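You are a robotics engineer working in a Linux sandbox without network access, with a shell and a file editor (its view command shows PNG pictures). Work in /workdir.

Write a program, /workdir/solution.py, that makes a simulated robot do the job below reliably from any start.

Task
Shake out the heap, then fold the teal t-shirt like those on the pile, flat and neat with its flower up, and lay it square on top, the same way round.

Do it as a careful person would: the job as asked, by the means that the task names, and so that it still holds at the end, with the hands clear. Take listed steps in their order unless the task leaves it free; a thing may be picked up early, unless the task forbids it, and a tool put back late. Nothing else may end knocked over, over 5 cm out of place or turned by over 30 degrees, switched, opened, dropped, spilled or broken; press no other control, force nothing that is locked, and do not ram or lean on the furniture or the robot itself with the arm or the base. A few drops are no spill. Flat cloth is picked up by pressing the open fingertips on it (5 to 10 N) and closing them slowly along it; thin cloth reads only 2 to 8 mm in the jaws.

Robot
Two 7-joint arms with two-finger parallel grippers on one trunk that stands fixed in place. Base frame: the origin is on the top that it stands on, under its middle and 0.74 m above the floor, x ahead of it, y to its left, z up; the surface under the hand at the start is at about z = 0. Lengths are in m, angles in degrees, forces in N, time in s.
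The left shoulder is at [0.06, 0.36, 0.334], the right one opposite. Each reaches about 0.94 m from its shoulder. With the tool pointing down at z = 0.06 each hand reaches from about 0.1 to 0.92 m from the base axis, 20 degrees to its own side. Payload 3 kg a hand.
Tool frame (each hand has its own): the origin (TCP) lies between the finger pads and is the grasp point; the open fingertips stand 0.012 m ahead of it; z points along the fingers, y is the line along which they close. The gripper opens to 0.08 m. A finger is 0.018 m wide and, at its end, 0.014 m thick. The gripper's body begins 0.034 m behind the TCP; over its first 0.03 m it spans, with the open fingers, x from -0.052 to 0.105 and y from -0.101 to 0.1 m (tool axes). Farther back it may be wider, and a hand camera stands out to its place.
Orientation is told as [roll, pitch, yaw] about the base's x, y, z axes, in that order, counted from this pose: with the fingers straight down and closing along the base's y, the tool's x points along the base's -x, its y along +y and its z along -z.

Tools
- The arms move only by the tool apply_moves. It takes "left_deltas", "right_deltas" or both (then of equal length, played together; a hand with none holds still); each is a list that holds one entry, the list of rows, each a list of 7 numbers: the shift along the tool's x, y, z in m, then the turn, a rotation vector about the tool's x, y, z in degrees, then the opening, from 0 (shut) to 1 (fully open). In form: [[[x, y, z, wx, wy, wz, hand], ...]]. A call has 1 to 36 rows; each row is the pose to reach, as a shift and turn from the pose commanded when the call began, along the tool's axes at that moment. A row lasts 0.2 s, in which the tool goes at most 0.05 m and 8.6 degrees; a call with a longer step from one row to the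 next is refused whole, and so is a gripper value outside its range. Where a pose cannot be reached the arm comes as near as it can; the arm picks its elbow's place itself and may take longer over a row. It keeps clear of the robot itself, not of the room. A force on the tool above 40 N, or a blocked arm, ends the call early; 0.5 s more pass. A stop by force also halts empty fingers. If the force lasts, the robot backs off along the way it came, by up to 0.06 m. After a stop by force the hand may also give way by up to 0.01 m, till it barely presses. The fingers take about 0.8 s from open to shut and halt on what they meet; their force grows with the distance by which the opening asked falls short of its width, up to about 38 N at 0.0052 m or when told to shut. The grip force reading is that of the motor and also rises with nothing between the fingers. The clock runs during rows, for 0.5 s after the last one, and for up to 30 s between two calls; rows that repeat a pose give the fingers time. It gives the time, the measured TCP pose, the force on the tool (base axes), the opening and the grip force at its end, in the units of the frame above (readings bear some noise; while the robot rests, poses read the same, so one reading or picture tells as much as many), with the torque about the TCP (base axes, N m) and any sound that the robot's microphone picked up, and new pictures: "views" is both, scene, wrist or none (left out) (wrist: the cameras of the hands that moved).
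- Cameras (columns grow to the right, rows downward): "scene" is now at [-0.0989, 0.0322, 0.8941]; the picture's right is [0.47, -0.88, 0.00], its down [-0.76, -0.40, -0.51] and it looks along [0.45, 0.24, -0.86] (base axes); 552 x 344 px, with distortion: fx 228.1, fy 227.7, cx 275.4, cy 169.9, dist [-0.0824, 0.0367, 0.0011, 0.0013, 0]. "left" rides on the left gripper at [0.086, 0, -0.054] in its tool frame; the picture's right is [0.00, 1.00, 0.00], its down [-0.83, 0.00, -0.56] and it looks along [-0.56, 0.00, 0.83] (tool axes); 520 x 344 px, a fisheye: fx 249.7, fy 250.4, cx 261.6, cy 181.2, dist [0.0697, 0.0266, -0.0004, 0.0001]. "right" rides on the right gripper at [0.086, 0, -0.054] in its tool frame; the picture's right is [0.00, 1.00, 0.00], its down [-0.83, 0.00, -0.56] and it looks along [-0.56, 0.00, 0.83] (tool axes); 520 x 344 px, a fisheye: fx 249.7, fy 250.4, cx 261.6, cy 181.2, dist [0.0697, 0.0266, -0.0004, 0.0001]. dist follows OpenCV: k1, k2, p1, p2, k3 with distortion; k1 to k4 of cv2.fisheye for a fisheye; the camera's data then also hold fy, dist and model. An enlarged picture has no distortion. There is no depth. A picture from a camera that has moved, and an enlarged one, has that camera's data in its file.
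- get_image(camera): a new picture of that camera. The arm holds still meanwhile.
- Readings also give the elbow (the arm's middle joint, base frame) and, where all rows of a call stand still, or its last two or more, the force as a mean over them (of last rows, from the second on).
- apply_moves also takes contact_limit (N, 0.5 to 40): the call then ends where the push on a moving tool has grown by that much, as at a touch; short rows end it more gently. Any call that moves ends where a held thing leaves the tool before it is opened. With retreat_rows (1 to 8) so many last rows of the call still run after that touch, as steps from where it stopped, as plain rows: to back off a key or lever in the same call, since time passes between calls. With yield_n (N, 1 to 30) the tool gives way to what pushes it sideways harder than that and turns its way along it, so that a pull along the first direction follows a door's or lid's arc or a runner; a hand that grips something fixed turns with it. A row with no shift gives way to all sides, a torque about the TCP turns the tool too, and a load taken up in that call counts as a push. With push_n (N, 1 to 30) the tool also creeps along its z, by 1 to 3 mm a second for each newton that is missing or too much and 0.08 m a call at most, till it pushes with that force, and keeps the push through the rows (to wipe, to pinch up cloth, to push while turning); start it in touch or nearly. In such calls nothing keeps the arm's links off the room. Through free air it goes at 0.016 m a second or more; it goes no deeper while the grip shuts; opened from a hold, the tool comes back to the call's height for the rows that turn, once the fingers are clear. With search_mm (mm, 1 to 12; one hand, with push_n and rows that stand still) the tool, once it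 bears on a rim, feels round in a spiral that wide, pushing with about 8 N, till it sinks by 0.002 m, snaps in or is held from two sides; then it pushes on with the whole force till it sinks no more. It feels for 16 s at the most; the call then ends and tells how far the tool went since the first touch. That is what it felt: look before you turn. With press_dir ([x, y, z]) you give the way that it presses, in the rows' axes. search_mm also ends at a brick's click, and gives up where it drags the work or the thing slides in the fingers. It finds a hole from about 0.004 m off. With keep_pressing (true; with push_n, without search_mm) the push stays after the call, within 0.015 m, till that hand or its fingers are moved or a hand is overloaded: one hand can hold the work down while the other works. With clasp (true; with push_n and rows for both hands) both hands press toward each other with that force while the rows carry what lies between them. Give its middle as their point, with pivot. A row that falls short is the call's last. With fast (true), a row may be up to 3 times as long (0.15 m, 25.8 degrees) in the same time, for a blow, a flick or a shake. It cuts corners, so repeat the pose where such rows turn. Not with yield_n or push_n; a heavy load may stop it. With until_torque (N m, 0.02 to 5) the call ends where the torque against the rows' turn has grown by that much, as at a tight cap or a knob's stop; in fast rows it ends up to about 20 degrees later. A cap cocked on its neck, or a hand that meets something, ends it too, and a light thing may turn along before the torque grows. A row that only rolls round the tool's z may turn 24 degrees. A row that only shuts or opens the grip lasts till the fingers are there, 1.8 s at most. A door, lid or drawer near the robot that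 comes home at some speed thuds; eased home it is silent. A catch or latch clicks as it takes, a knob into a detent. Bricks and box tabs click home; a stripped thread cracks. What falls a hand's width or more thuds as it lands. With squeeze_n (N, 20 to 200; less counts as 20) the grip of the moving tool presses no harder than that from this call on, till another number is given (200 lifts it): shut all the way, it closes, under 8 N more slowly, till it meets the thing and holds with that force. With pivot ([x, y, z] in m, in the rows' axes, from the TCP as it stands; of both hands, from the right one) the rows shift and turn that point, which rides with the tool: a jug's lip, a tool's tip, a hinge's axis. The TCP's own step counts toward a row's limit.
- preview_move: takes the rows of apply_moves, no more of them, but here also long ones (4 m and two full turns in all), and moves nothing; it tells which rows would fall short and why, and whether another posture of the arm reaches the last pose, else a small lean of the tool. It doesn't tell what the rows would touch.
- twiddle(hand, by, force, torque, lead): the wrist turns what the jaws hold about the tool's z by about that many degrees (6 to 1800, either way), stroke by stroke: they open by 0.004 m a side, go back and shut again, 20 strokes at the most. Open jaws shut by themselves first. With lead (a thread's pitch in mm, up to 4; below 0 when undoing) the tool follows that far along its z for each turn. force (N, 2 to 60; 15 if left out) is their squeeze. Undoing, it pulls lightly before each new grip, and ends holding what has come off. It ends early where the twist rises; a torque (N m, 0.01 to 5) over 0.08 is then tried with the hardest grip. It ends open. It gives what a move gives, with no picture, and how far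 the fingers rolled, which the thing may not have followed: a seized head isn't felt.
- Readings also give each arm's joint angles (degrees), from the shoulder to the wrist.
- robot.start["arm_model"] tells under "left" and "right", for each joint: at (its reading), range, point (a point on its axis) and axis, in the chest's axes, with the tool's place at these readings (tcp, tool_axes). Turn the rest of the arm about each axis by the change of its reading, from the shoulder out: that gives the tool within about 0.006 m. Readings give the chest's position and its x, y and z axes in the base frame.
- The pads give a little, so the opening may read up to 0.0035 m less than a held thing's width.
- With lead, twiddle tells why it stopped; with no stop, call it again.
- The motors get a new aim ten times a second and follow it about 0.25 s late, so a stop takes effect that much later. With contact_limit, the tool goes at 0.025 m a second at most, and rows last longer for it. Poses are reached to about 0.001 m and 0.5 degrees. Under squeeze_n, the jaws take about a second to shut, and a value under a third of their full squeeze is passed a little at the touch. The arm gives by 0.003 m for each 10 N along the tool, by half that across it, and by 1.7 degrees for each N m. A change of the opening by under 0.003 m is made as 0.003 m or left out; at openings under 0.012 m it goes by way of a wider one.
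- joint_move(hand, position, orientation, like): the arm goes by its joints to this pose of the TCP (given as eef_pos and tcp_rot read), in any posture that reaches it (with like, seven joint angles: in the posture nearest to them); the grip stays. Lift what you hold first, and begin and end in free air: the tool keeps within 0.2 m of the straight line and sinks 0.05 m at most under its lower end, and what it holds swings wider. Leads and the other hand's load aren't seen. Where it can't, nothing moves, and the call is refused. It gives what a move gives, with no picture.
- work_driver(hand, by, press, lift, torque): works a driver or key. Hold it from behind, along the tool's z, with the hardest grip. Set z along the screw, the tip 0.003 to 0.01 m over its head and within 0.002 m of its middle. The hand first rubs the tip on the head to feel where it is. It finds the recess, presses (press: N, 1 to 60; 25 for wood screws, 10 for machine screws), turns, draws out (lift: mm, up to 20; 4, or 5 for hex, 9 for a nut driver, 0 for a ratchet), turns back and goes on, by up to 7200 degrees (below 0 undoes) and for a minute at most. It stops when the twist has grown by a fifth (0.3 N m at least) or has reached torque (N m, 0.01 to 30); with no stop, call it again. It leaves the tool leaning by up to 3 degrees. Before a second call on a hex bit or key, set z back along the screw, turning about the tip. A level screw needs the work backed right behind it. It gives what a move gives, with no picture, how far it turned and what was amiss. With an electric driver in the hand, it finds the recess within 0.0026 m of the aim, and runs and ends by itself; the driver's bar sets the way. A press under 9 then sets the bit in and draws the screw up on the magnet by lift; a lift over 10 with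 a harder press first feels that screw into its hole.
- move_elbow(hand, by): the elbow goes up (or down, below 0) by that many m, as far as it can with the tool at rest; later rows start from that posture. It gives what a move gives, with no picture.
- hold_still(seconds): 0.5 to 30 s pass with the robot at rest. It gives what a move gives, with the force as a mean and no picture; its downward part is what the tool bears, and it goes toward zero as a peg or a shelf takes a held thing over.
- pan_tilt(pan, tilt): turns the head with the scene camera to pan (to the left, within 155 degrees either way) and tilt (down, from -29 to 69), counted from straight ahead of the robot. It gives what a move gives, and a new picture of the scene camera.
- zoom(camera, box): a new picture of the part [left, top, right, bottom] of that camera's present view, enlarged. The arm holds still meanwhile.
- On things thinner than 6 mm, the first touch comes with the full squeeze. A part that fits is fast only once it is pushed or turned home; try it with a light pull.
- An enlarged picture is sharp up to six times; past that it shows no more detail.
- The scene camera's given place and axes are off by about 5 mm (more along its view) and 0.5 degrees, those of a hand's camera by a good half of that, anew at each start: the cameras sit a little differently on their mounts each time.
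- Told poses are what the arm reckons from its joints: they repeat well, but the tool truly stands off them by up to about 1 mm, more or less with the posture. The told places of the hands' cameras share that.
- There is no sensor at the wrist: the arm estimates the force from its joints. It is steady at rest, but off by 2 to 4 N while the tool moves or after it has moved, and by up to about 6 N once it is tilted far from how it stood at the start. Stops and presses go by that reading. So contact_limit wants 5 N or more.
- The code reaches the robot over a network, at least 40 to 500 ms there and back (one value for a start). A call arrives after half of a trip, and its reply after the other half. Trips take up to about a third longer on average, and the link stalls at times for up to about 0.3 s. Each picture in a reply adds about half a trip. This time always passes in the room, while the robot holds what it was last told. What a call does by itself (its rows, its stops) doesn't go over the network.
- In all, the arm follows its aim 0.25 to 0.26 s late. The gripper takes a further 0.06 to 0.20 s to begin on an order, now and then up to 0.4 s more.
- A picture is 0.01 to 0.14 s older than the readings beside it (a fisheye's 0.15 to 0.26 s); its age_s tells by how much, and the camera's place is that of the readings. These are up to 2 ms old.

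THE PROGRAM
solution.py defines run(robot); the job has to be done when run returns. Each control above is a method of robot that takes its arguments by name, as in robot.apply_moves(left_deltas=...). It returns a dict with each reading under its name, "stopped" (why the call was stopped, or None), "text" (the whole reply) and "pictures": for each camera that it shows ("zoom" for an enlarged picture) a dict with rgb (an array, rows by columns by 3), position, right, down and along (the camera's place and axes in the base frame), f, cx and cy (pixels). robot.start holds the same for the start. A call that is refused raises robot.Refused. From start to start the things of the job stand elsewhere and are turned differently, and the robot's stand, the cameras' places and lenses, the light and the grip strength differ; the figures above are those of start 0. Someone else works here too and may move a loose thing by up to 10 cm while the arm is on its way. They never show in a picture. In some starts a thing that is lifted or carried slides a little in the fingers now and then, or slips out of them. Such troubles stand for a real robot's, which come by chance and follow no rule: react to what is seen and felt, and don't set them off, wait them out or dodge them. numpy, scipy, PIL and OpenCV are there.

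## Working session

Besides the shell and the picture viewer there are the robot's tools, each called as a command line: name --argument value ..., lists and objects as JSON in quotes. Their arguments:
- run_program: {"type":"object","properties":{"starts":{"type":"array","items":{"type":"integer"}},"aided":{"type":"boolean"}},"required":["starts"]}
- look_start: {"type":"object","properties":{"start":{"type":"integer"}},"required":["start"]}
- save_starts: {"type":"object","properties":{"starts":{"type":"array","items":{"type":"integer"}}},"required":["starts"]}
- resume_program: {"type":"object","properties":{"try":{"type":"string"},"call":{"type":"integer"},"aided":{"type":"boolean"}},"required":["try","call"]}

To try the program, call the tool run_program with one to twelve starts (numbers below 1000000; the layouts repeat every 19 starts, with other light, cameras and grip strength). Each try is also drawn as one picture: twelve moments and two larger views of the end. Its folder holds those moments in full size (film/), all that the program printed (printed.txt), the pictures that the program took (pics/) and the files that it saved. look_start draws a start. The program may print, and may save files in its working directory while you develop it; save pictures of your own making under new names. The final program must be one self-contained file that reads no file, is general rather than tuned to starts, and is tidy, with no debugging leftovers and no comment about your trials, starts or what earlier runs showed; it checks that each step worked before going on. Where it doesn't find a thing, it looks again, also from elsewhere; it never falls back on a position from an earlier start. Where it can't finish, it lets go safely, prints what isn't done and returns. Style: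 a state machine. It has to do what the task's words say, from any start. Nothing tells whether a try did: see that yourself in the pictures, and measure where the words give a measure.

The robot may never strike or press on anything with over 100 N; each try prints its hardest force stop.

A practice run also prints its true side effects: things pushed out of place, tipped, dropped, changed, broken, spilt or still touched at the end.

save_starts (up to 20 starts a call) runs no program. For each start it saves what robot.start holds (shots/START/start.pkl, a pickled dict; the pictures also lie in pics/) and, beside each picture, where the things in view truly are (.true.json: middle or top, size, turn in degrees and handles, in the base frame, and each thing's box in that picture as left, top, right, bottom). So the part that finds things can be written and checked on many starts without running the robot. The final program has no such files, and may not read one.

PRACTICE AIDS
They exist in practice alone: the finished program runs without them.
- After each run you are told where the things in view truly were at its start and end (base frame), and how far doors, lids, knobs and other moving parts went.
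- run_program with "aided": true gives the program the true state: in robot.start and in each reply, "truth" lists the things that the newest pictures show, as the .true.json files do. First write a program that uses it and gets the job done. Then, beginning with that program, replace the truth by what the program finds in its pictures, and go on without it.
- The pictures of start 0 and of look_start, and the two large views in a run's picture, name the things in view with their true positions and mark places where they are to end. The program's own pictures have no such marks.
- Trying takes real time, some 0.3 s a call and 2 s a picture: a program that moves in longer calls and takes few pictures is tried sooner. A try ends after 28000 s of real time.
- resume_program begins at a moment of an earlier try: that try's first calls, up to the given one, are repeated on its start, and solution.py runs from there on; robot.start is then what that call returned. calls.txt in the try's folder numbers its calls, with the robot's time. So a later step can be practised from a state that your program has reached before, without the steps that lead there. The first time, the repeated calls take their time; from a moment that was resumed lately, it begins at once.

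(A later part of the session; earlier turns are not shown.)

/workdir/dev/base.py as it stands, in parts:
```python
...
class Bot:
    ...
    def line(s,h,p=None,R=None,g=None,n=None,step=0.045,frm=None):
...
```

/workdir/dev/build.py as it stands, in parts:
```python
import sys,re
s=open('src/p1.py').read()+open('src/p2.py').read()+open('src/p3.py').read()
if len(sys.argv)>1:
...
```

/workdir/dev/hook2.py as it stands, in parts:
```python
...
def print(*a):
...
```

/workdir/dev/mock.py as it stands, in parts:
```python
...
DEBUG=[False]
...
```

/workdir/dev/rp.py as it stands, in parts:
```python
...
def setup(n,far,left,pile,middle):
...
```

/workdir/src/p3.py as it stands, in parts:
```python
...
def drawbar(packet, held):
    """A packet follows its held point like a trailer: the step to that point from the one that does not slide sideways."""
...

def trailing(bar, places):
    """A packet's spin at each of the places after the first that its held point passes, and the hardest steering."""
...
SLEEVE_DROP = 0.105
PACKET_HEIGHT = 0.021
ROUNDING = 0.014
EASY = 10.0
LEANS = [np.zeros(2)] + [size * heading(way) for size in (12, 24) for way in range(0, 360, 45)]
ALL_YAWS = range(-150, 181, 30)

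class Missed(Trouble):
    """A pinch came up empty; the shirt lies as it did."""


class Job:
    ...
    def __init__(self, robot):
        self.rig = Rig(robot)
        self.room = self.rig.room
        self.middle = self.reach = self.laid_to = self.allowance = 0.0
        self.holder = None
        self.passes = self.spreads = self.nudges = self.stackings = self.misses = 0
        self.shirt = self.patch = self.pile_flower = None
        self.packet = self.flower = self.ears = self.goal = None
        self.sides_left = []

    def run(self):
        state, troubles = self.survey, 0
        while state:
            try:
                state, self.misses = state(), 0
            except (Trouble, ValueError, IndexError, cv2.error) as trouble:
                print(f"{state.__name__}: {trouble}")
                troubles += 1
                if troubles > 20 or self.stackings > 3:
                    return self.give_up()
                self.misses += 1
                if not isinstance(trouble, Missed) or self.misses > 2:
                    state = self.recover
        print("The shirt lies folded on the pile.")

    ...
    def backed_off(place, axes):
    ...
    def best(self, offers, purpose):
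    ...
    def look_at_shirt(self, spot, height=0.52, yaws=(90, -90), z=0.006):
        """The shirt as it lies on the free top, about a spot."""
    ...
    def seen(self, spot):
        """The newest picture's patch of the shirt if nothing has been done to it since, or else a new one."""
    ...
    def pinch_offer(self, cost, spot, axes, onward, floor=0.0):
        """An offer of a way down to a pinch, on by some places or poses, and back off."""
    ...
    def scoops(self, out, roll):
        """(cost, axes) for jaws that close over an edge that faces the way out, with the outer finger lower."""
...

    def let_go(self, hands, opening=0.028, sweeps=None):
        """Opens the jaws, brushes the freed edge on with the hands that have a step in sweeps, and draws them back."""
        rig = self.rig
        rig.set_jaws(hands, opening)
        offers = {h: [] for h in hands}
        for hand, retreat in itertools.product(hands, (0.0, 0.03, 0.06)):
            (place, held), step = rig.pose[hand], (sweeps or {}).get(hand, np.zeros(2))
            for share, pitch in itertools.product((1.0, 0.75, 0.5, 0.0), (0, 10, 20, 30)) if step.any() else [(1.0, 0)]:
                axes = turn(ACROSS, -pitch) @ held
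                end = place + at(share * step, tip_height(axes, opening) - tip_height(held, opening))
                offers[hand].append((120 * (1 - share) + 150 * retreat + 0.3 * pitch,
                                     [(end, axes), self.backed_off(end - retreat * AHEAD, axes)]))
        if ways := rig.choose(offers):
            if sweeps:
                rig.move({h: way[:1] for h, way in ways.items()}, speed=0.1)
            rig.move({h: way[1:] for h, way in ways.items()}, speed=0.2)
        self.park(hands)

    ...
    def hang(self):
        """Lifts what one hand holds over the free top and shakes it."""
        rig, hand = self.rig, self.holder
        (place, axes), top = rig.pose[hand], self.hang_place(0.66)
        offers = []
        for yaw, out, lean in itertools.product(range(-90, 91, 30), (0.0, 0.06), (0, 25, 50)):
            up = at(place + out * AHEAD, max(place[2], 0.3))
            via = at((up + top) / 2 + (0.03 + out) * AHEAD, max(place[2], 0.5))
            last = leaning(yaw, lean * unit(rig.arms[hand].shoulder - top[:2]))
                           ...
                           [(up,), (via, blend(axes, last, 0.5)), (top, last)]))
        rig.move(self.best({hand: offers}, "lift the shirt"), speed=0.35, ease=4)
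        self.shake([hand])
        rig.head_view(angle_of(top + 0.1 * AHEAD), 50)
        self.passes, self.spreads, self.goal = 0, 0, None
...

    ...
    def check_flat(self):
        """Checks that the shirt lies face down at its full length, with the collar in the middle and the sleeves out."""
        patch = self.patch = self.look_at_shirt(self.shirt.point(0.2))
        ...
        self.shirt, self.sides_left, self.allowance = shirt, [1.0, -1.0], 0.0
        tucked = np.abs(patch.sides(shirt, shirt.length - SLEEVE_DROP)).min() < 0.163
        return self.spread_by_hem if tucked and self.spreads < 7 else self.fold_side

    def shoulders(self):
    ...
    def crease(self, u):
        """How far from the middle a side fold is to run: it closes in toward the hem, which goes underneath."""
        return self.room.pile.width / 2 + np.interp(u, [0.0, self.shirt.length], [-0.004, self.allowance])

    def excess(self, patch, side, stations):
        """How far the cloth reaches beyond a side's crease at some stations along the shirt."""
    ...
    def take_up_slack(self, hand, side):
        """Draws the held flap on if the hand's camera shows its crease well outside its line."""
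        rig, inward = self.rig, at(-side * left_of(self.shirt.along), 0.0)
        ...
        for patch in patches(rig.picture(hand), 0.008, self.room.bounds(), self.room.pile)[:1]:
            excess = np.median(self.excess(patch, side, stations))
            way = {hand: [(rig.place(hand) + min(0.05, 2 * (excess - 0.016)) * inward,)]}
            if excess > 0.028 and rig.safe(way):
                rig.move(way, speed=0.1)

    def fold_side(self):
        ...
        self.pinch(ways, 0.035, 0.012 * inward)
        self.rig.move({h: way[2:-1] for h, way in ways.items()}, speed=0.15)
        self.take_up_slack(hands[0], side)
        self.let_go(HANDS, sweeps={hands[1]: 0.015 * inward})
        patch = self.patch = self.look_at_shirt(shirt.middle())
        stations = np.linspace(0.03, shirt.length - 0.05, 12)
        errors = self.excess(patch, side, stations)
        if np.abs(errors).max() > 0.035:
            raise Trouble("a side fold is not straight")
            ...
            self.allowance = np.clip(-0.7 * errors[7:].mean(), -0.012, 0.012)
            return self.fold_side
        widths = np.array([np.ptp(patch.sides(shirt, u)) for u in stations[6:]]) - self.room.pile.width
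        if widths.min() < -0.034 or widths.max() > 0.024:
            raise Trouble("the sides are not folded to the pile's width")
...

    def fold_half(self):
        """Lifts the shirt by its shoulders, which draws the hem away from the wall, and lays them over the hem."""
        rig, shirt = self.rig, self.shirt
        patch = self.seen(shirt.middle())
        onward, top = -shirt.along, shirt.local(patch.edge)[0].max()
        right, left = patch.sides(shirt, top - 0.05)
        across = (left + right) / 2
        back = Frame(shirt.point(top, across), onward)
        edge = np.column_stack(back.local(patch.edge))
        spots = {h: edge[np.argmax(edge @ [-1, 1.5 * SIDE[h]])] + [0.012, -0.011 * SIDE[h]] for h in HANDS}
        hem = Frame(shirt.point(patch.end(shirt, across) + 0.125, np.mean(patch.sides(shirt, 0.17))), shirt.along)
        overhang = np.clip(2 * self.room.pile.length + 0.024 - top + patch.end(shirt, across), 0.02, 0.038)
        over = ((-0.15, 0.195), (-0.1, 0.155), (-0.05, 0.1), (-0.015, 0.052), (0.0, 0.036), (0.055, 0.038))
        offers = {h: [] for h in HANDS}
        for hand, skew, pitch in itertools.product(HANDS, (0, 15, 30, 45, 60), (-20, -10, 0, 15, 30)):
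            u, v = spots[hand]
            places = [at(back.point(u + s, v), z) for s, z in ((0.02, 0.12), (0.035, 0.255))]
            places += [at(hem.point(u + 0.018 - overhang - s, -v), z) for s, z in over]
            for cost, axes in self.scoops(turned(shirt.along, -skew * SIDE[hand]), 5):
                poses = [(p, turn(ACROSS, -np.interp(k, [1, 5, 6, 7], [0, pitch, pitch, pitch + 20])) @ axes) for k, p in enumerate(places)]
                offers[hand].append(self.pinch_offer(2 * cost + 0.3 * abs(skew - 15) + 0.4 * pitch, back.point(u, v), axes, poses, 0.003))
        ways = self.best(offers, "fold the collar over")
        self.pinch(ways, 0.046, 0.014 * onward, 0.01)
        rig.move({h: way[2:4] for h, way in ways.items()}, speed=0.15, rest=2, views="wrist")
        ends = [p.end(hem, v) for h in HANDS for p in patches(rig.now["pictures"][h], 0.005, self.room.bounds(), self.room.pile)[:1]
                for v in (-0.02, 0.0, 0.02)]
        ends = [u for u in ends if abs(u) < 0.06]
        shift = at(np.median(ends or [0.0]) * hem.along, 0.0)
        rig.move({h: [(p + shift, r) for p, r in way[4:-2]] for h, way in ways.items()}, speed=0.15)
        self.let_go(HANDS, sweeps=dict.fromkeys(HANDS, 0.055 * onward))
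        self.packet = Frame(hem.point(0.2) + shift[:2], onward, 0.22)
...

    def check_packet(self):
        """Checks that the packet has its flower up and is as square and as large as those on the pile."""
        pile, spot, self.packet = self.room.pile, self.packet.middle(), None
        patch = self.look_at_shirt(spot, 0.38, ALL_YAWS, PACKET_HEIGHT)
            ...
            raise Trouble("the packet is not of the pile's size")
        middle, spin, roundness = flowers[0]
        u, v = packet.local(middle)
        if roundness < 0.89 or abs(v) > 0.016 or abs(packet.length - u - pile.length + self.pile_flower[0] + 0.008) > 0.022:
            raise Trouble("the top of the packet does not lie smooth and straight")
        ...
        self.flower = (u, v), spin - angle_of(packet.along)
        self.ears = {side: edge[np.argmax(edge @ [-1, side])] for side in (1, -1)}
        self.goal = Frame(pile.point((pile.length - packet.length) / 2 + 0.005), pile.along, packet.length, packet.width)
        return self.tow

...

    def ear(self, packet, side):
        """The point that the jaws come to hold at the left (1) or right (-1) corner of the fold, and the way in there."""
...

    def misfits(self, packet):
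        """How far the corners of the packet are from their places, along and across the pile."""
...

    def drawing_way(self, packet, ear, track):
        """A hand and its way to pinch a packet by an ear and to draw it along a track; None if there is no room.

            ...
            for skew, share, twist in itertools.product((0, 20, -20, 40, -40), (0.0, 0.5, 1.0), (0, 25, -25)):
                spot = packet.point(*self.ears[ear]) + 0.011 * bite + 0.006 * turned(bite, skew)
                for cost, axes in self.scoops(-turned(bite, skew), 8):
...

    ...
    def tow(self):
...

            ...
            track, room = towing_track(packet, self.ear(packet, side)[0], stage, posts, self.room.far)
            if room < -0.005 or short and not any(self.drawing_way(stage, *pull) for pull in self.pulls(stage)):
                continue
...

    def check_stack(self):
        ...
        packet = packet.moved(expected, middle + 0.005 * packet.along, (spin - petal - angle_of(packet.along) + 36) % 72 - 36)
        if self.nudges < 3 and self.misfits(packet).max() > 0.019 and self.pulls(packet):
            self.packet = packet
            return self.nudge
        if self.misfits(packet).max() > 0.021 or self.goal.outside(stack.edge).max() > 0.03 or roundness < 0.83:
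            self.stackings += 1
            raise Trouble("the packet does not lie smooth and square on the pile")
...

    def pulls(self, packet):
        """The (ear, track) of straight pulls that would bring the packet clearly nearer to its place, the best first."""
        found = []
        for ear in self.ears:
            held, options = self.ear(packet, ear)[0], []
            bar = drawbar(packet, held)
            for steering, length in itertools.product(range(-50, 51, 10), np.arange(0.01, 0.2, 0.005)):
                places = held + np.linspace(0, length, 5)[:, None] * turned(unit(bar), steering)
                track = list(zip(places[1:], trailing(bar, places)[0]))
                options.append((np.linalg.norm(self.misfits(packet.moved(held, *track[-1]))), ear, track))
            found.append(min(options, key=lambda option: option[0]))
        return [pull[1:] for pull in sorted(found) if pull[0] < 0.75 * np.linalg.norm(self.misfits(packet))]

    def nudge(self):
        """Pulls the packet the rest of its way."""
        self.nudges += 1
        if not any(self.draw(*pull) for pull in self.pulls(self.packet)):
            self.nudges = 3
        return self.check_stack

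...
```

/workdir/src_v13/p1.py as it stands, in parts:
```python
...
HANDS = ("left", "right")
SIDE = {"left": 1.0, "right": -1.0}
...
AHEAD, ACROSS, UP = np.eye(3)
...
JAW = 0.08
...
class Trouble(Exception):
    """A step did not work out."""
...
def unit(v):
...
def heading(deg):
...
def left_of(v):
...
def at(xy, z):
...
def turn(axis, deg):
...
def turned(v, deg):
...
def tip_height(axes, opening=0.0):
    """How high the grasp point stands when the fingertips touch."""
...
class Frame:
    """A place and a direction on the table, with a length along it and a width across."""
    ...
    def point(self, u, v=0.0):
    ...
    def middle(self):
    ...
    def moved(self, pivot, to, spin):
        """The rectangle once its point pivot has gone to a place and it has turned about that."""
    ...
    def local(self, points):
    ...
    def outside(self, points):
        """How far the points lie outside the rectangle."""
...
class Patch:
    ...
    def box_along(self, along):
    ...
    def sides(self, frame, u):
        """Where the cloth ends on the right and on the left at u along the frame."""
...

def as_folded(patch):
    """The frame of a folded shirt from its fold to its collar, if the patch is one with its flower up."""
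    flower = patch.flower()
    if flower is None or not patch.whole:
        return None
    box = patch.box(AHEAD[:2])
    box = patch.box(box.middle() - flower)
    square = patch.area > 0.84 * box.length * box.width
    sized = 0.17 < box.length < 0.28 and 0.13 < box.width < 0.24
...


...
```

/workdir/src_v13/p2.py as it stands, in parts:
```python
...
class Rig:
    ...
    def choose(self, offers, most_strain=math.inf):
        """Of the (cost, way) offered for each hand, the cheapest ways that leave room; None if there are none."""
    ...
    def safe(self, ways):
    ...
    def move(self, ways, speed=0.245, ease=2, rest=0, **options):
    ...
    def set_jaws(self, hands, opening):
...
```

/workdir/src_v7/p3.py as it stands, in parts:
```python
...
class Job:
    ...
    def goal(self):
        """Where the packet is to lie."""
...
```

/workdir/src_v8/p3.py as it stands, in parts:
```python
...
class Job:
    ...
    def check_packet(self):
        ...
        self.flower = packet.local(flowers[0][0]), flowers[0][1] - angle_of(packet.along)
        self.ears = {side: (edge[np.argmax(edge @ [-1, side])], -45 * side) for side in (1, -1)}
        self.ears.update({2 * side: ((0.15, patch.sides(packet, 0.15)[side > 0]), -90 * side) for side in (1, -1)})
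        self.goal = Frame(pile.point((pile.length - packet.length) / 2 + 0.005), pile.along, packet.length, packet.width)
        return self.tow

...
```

```bash
cd /workdir && cp -r src src_v14 && python3 - <<'E'
def sub(s,a,b):
    assert s.count(a)==1,(s.count(a),a)
    return s.replace(a,b)
p='src/p1.py'; s=open(p).read()
s=sub(s,'''def as_folded(patch):
    """The frame of a folded shirt from its fold to its collar, if the patch is one with its flower up."""
''','''def as_folded(patch, toward=None):
    """The frame of a folded shirt from its fold toward its collar, if the patch is one with its flower up."""
''')
s=sub(s,'''    box = patch.box(AHEAD[:2])
    box = patch.box(box.middle() - flower)
    square = patch.area > 0.84 *''','''    box = patch.box(patch.box(AHEAD[:2]).middle() - flower if toward is None else toward)
    square = patch.area > 0.82 *''')
open(p,'w').write(s)

p='src/p3.py'; s=open(p).read()
s=sub(s,'''EASY = 10.0
''','''EASY = 10.0
PATIENCE = 3000.0
''')
s=sub(s,"self.passes = self.spreads = self.nudges = self.stackings = self.misses = 0","self.passes = self.spreads = self.nudges = self.stackings = self.misses = self.drags = 0")
s=sub(s,"if troubles > 20 or self.stackings > 3:",'if troubles > 30 or self.stackings > 5 or self.rig.now["t"] > PATIENCE:')
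# release
old=s[s.index("    def let_go(self"):s.index("        if ways := rig.choose(offers):\n            if sweeps:")]
s=sub(s,old,'''    def let_go(self, hands, opening=RELEASE, sweeps=None, wider=0.0):
        """Opens the jaws, brushes the freed edge on with the hands that have a step in sweeps, and draws them back.

        While they brush, the jaws open wider by so much, and the lower fingertip keeps its height.
        """
        rig = self.rig
        rig.set_jaws(hands, opening)
        offers = {h: [] for h in hands}
        for hand, retreat in itertools.product(hands, (0.0, 0.03, 0.06)):
            (place, held), step = rig.pose[hand], (sweeps or {}).get(hand, np.zeros(2))
            for share, pitch in itertools.product((1.0, 0.75, 0.5, 0.0), (0, 10, 20, 30)) if step.any() else [(1.0, 0)]:
                axes = turn(ACROSS, -pitch) @ held
                end = place + at(share * step, tip_height(axes, opening + wider) - tip_height(held, opening))
                offers[hand].append((120 * (1 - share) + 150 * retreat + 0.3 * pitch,
                                     [(end, axes, (opening + wider) / JAW), self.backed_off(end - retreat * AHEAD, axes)]))
''')
s=sub(s,"ROUNDING = 0.014\n","ROUNDING = 0.014\nRELEASE = 0.028\n")
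# hang
s=sub(s,'''        rig.move(self.best({hand: offers}, "lift the shirt"), speed=0.35, ease=4)
''','''        try:
            ways = self.best({hand: offers}, "lift the shirt")
        except Trouble:
            self.let_go([hand])
            raise
        rig.move(ways, speed=0.35, ease=4)
''')
# check_flat
s=sub(s,'''        tucked = np.abs(patch.sides(shirt, shirt.length - SLEEVE_DROP)).min() < 0.163
        return self.spread_by_hem if tucked and self.spreads < 7 else self.fold_side
''','''        return self.fold_side
''')
s=sub(s,"at its full length, with the collar in the middle and the sleeves out.","at its full length and width, with the collar in the middle.")
# sides
s=sub(s,'''        """How far from the middle a side fold is to run: it closes in toward the hem, which goes underneath."""
        return self.room.pile.width / 2 + np.interp(u, [0.0, self.shirt.length], [-0.004, self.allowance])''',
'''        """How far from the middle a side fold is to run: a little within the pile's edge, as folds ease out again."""
        return self.room.pile.width / 2 - 0.0035 + self.allowance * u / self.shirt.length''')
s=sub(s,'''        """Draws the held flap on if the hand's camera shows its crease well outside its line."""''',
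'''        """Draws the held flap on if the hand's camera shows a straight crease well outside its line."""''')
s=sub(s,'''            excess = np.median(self.excess(patch, side, stations))
            way = {hand: [(rig.place(hand) + min(0.05, 2 * (excess - 0.016)) * inward,)]}
            if excess > 0.028 and rig.safe(way):''','''            excess = self.excess(patch, side, stations)
            way = {hand: [(rig.place(hand) + min(0.045, 1.6 * (excess.mean() - 0.013)) * inward,)]}
            if excess.mean() > 0.019 and np.ptp(excess) < 0.008 and rig.safe(way):''')
s=sub(s,'''        self.rig.move({h: way[2:-1] for h, way in ways.items()}, speed=0.15)
        self.take_up_slack''','''        try:
            self.rig.move({h: way[2:-1] for h, way in ways.items()}, speed=0.15)
        except Trouble as trouble:
            self.rig.move({h: [way[3], (way[1][0] + 0.008 * UP, way[1][1])] for h, way in ways.items()}, speed=0.15)
            self.let_go(HANDS)
            raise Missed(f"the side was laid back: {trouble}") from trouble
        self.take_up_slack''')
s=sub(s,'"""A pinch came up empty; the shirt lies as it did."""','"""A step did not get hold of the shirt, which lies as it did."""')
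s=sub(s,"if widths.min() < -0.034 or widths.max() > 0.024:","if widths.min() < -0.038 or widths.max() > 0.022:")
# half
old=s[s.index("    def fold_half(self):"):s.index("        ways = self.best(offers, \"fold the collar over\")")]
s=sub(s,old,'''    def fold_half(self):
        """Lifts the shirt by its shoulders, which draws the hem away from the wall, and lays them over the hem.

        The fingertips brush the top taut as they leave; they stay higher if that has dragged a packet out of shape.
        """
        rig, shirt = self.rig, self.shirt
        patch, stations = self.seen(shirt.middle()), np.linspace(0.1, shirt.length - 0.05, 10)
        slant, offset = np.polyfit(stations, [np.mean(patch.sides(shirt, u)) for u in stations], 1)
        strip = Frame(shirt.point(0.0, offset), unit(shirt.along + slant * left_of(shirt.along)))
        onward, top, end = -strip.along, strip.local(patch.edge)[0].max(), patch.end(strip, 0.0)
        back, hem = Frame(strip.point(top), onward), Frame(strip.point(end + 0.125), strip.along)
        edge = np.column_stack(back.local(patch.edge))
        spots = {h: edge[np.argmax(edge @ [-1, 1.5 * SIDE[h]])] + [0.012, -0.011 * SIDE[h]] for h in HANDS}
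        overhang = np.clip(2 * self.room.pile.length + 0.024 - top + end, 0.02, 0.038)
        over = ((-0.15, 0.195), (-0.1, 0.155), (-0.05, 0.1), (-0.015, 0.052), (0.0, 0.0), (0.055, 0.0))
        tips = 0.016 + 0.011 * (self.drags % 2)
        offers = {h: [] for h in HANDS}
        for hand, skew, pitch in itertools.product(HANDS, (0, 15, 30, 45, 60), (-10, 0, 15, 30)):
            u, v = spots[hand]
            places = [at(back.point(u + s, v), z) for s, z in ((0.02, 0.12), (0.035, 0.255))]
            places += [at(hem.point(u + 0.018 - overhang - s, -v), z) for s, z in over]
            for cost, axes in self.scoops(turned(strip.along, -skew * SIDE[hand]), 5):
                turns = [turn(ACROSS, -np.interp(k, [1, 5, 6, 7], [0, pitch, pitch, pitch + 20])) @ axes for k in range(len(places))]
                poses = [(at(p, max(p[2], tips + tip_height(r, RELEASE))), r) for p, r in zip(places, turns)]
                cost = 2 * cost + 0.3 * abs(skew - 15) + 0.4 * abs(pitch - 15)
                offers[hand].append(self.pinch_offer(cost, back.point(u, v), axes, poses, 0.003))
''')
s=sub(s,"self.let_go(HANDS, sweeps=dict.fromkeys(HANDS, 0.055 * onward))","self.let_go(HANDS, sweeps=dict.fromkeys(HANDS, 0.058 * onward), wider=0.014)")
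old=s[s.index("        pile, spot, self.packet = self.room.pile"):s.index("        middle, spin, roundness = flowers[0]")]
s=sub(s,old,'''        pile, expected, self.packet = self.room.pile, self.packet, None
        patch = self.look_at_shirt(expected.middle(), 0.38, ALL_YAWS, PACKET_HEIGHT)
        packet, flowers = as_folded(patch, expected.along), patch.flowers()
        if not (packet and flowers and abs(packet.length - pile.length - 0.002) < 0.02):
            self.drags += 1
            raise Trouble("the packet is not square or not of the pile's length")
        if abs(packet.width - pile.width) > 0.02:
            raise Trouble("the packet is not of the pile's width")
''')
s=sub(s,"if roundness < 0.89 or abs(v)","if roundness < 0.84 or abs(v)")
s=sub(s,'''        self.ears = {side: edge[np.argmax(edge @ [-1, side])] for side in (1, -1)}
''','''        self.ears = {side: (edge[np.argmax(edge @ [-1, side])], -45 * side) for side in (1, -1)}
        for (k, u), side in itertools.product(((2, 0.06), (3, 0.15)), (1, -1)):
            self.ears[k * side] = (u, patch.sides(packet, u)[side > 0]), -90 * side
''')
old=s[s.index("    def ear(self, packet, side):"):s.index("    def misfits(self")]
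s=sub(s,old,'''    def ear(self, packet, number):
        """The point that the jaws come to hold at an ear of the packet, and the way in there.

        Ears 1 and -1 are the left and the right corner of the fold; the others lie along the sides.
        """
        place, bite = self.ears[number]
        return packet.point(*place) + 0.033 * turned(packet.along, 0.8 * bite), turned(packet.along, bite)

''')
s=sub(s,"spot = packet.point(*self.ears[ear]) + 0.011 * bite","spot = packet.point(*self.ears[ear][0]) + 0.011 * bite")
s=sub(s,"for pull in self.pulls(stage)):","for pull in self.pulls(stage)[:1]):")
s=sub(s,'''        if self.nudges < 3 and self.misfits(packet).max() > 0.019 and self.pulls(packet):
            self.packet = packet
            return self.nudge
        if self.misfits(packet).max() > 0.021 or self.goal.outside(stack.edge).max() > 0.03 or roundness < 0.83:
''','''        misfit, pile = self.misfits(packet).max(), self.room.pile
        astray = misfit > 0.021 or pile.outside(stack.edge).max() > 0.027
        if self.nudges < 3 and (astray or misfit > 0.019) and self.pulls(packet):
            self.packet = packet
            return self.nudge
        if astray or stack.box_along(pile.along).width > pile.width + 0.031 or roundness < 0.86:
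''')
old=s[s.index("    def pulls(self, packet):"):s.index("    def nudge(self):")]
s=sub(s,old,'''    def pulls(self, packet):
        """The (ear, track) of some straight pulls that would bring the packet clearly nearer to its place, the best first."""
        options, found, before = [], [], np.linalg.norm(self.misfits(packet))
        for ear, steering, length in itertools.product(self.ears, range(-50, 51, 10), np.arange(0.01, 0.2, 0.005)):
            held = self.ear(packet, ear)[0]
            bar = drawbar(packet, held)
            places = held + np.linspace(0, length, 5)[:, None] * turned(unit(bar), steering)
            track = list(zip(places[1:], trailing(bar, places)[0]))
            after = np.linalg.norm(self.misfits(packet.moved(held, *track[-1])))
            if after < 0.75 * before:
                options.append((after + 0.02 * (abs(ear) > 1), ear, track))
        for _, ear, track in sorted(options, key=lambda option: option[0]):
            ends = [other[-1][0] for same, other in found if same == ear]
            if len(ends) < 4 and all(np.linalg.norm(end - track[-1][0]) > 0.011 for end in ends):
                found.append((ear, track))
        return found

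''')
open(p,'w').write(s)
E
cat > /tmp/nd.py <<'E'
exec(open('dev/rp.py').read()); DEBUG[0]=False
import time
def case(n,far,left,pile,middle,packet,goal):
    m,job=setup(n,far,left,pile,middle); DEBUG[0]=False; job.goal=goal; job.packet=packet; w=packet.width/2
    job.ears={s:((0.004,s*(w-0.004)),-45*s) for s in (1,-1)}
    for (k,u),s in itertools.product(((2,.06),(3,.15)),(1,-1)): job.ears[k*s]=(u,s*w),-90*s
    t=time.time(); P=job.pulls(packet); print(n,'misfit',job.misfits(packet).max().round(3),'cpu %.1f'%(time.time()-t))
    for e,tr in P:
        t=time.time(); d=job.drawing_way(packet,e,tr); h=job.ear(packet,e)[0]
        print('  ',e,h.round(3),tr[-1][0].round(3),round(tr[-1][1]),'after',job.misfits(packet.moved(h,*tr[-1])).max().round(3),d and d[0],'%.1fs'%(time.time()-t))
F=lambda x,y,a,l,w: Frame(np.array([x,y]),heading(a),l,w)
case(135,0.745,0.845,F(.114,.508,6,.225,.188),0,F(.131,.546,1,.23,.183),F(.116,.508,6,.23,.183))
case(148,0.645,0.845,F(.008,.629,-31,.226,.182),0,F(.017,.619,-21,.238,.189),F(.01,.626,-30,.238,.189))
E
python3 dev/build.py && python3 /tmp/nd.py; cat dev/all.sh
```

```text
135 misfit 0.037 cpu 0.2
   -1 [0.163 0.478] [0.153 0.445] 5 after 0.003 None 3.9s
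   -1 [0.163 0.478] [0.158 0.434] 9 after 0.013 None 3.7s
   -1 [0.163 0.478] [0.142 0.45 ] 2 after 0.012 None 3.8s
   -1 [0.163 0.478] [0.152 0.456] 3 after 0.014 None 3.6s
   -2 [0.202 0.487] [0.197 0.452] 4 after 0.009 left 1.2s
   -2 [0.202 0.487] [0.195 0.463] 1 after 0.013 left 1.0s
   -2 [0.202 0.487] [0.186 0.456] 0 after 0.013 left 1.1s
   -2 [0.202 0.487] [0.188 0.444] 2 after 0.019 left 1.0s
148 misfit 0.036 cpu 0.2
   -1 [0.02  0.542] [-0.002  0.553] -6 after 0.014 None 4.0s
   -1 [0.02  0.542] [-0.013  0.552] -7 after 0.021 None 4.0s
   -1 [0.02  0.542] [0.005 0.544] -2 after 0.022 None 4.2s
   -1 [0.02  0.542] [-0.01   0.541] -3 after 0.023 None 4.3s
   -2 [0.06  0.535] [0.035 0.54 ] -6 after 0.014 None 4.8s
   -3 [0.144 0.503] [0.131 0.481] -6 after 0.019 left 1.4s
   -2 [0.06  0.535] [0.025 0.536] -7 after 0.019 None 4.5s
   -2 [0.06  0.535] [0.036 0.527] -3 after 0.018 None 4.5s
   -2 [0.06  0.535] [0.05  0.537] -2 after 0.025 None 4.4s
   -3 [0.144 0.503] [0.139 0.494] -2 after 0.022 left 1.3s
c=${1:-F}
(OMP_NUM_THREADS=1 python3 dev/mock.py $c 0 1 2 3 4 5 6 7 8 9 > /tmp/a.txt 2>&1 &  OMP_NUM_THREADS=1 python3 dev/mock.py $c 10 11 12 13 14 15 16 17 18 > /tmp/b.txt 2>&1; wait); cat /tmp/a.txt /tmp/b.txt | cut -c1-260
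```

```bash
cd /workdir; ls; cat dev/cap.py; cat dev/all.sh; wc -l src/*.py solution.py
```

```text
dev
log.txt
pics
runs
shots
solution.py
src
src_v1
src_v10
src_v11
src_v12
src_v13
src_v14
src_v2
src_v3
src_v4
src_v5
src_v6
src_v7
src_v8
src_v9
start0
tools_summ.py
_tl = Job.take_lowest
def _tl2(self):
    if self.passes == 0 and self.rig.now['t'] > 640:
        log('DEV STOP'); return self.give_up()
    return _tl(self)
_tl2.__name__ = 'take_lowest'
Job.take_lowest = _tl2
c=${1:-F}
(OMP_NUM_THREADS=1 python3 dev/mock.py $c 0 1 2 3 4 5 6 7 8 9 > /tmp/a.txt 2>&1 &  OMP_NUM_THREADS=1 python3 dev/mock.py $c 10 11 12 13 14 15 16 17 18 > /tmp/b.txt 2>&1; wait); cat /tmp/a.txt /tmp/b.txt | cut -c1-260
   446 src/p1.py
   334 src/p2.py
   922 src/p3.py
  1702 solution.py
  3404 total
```

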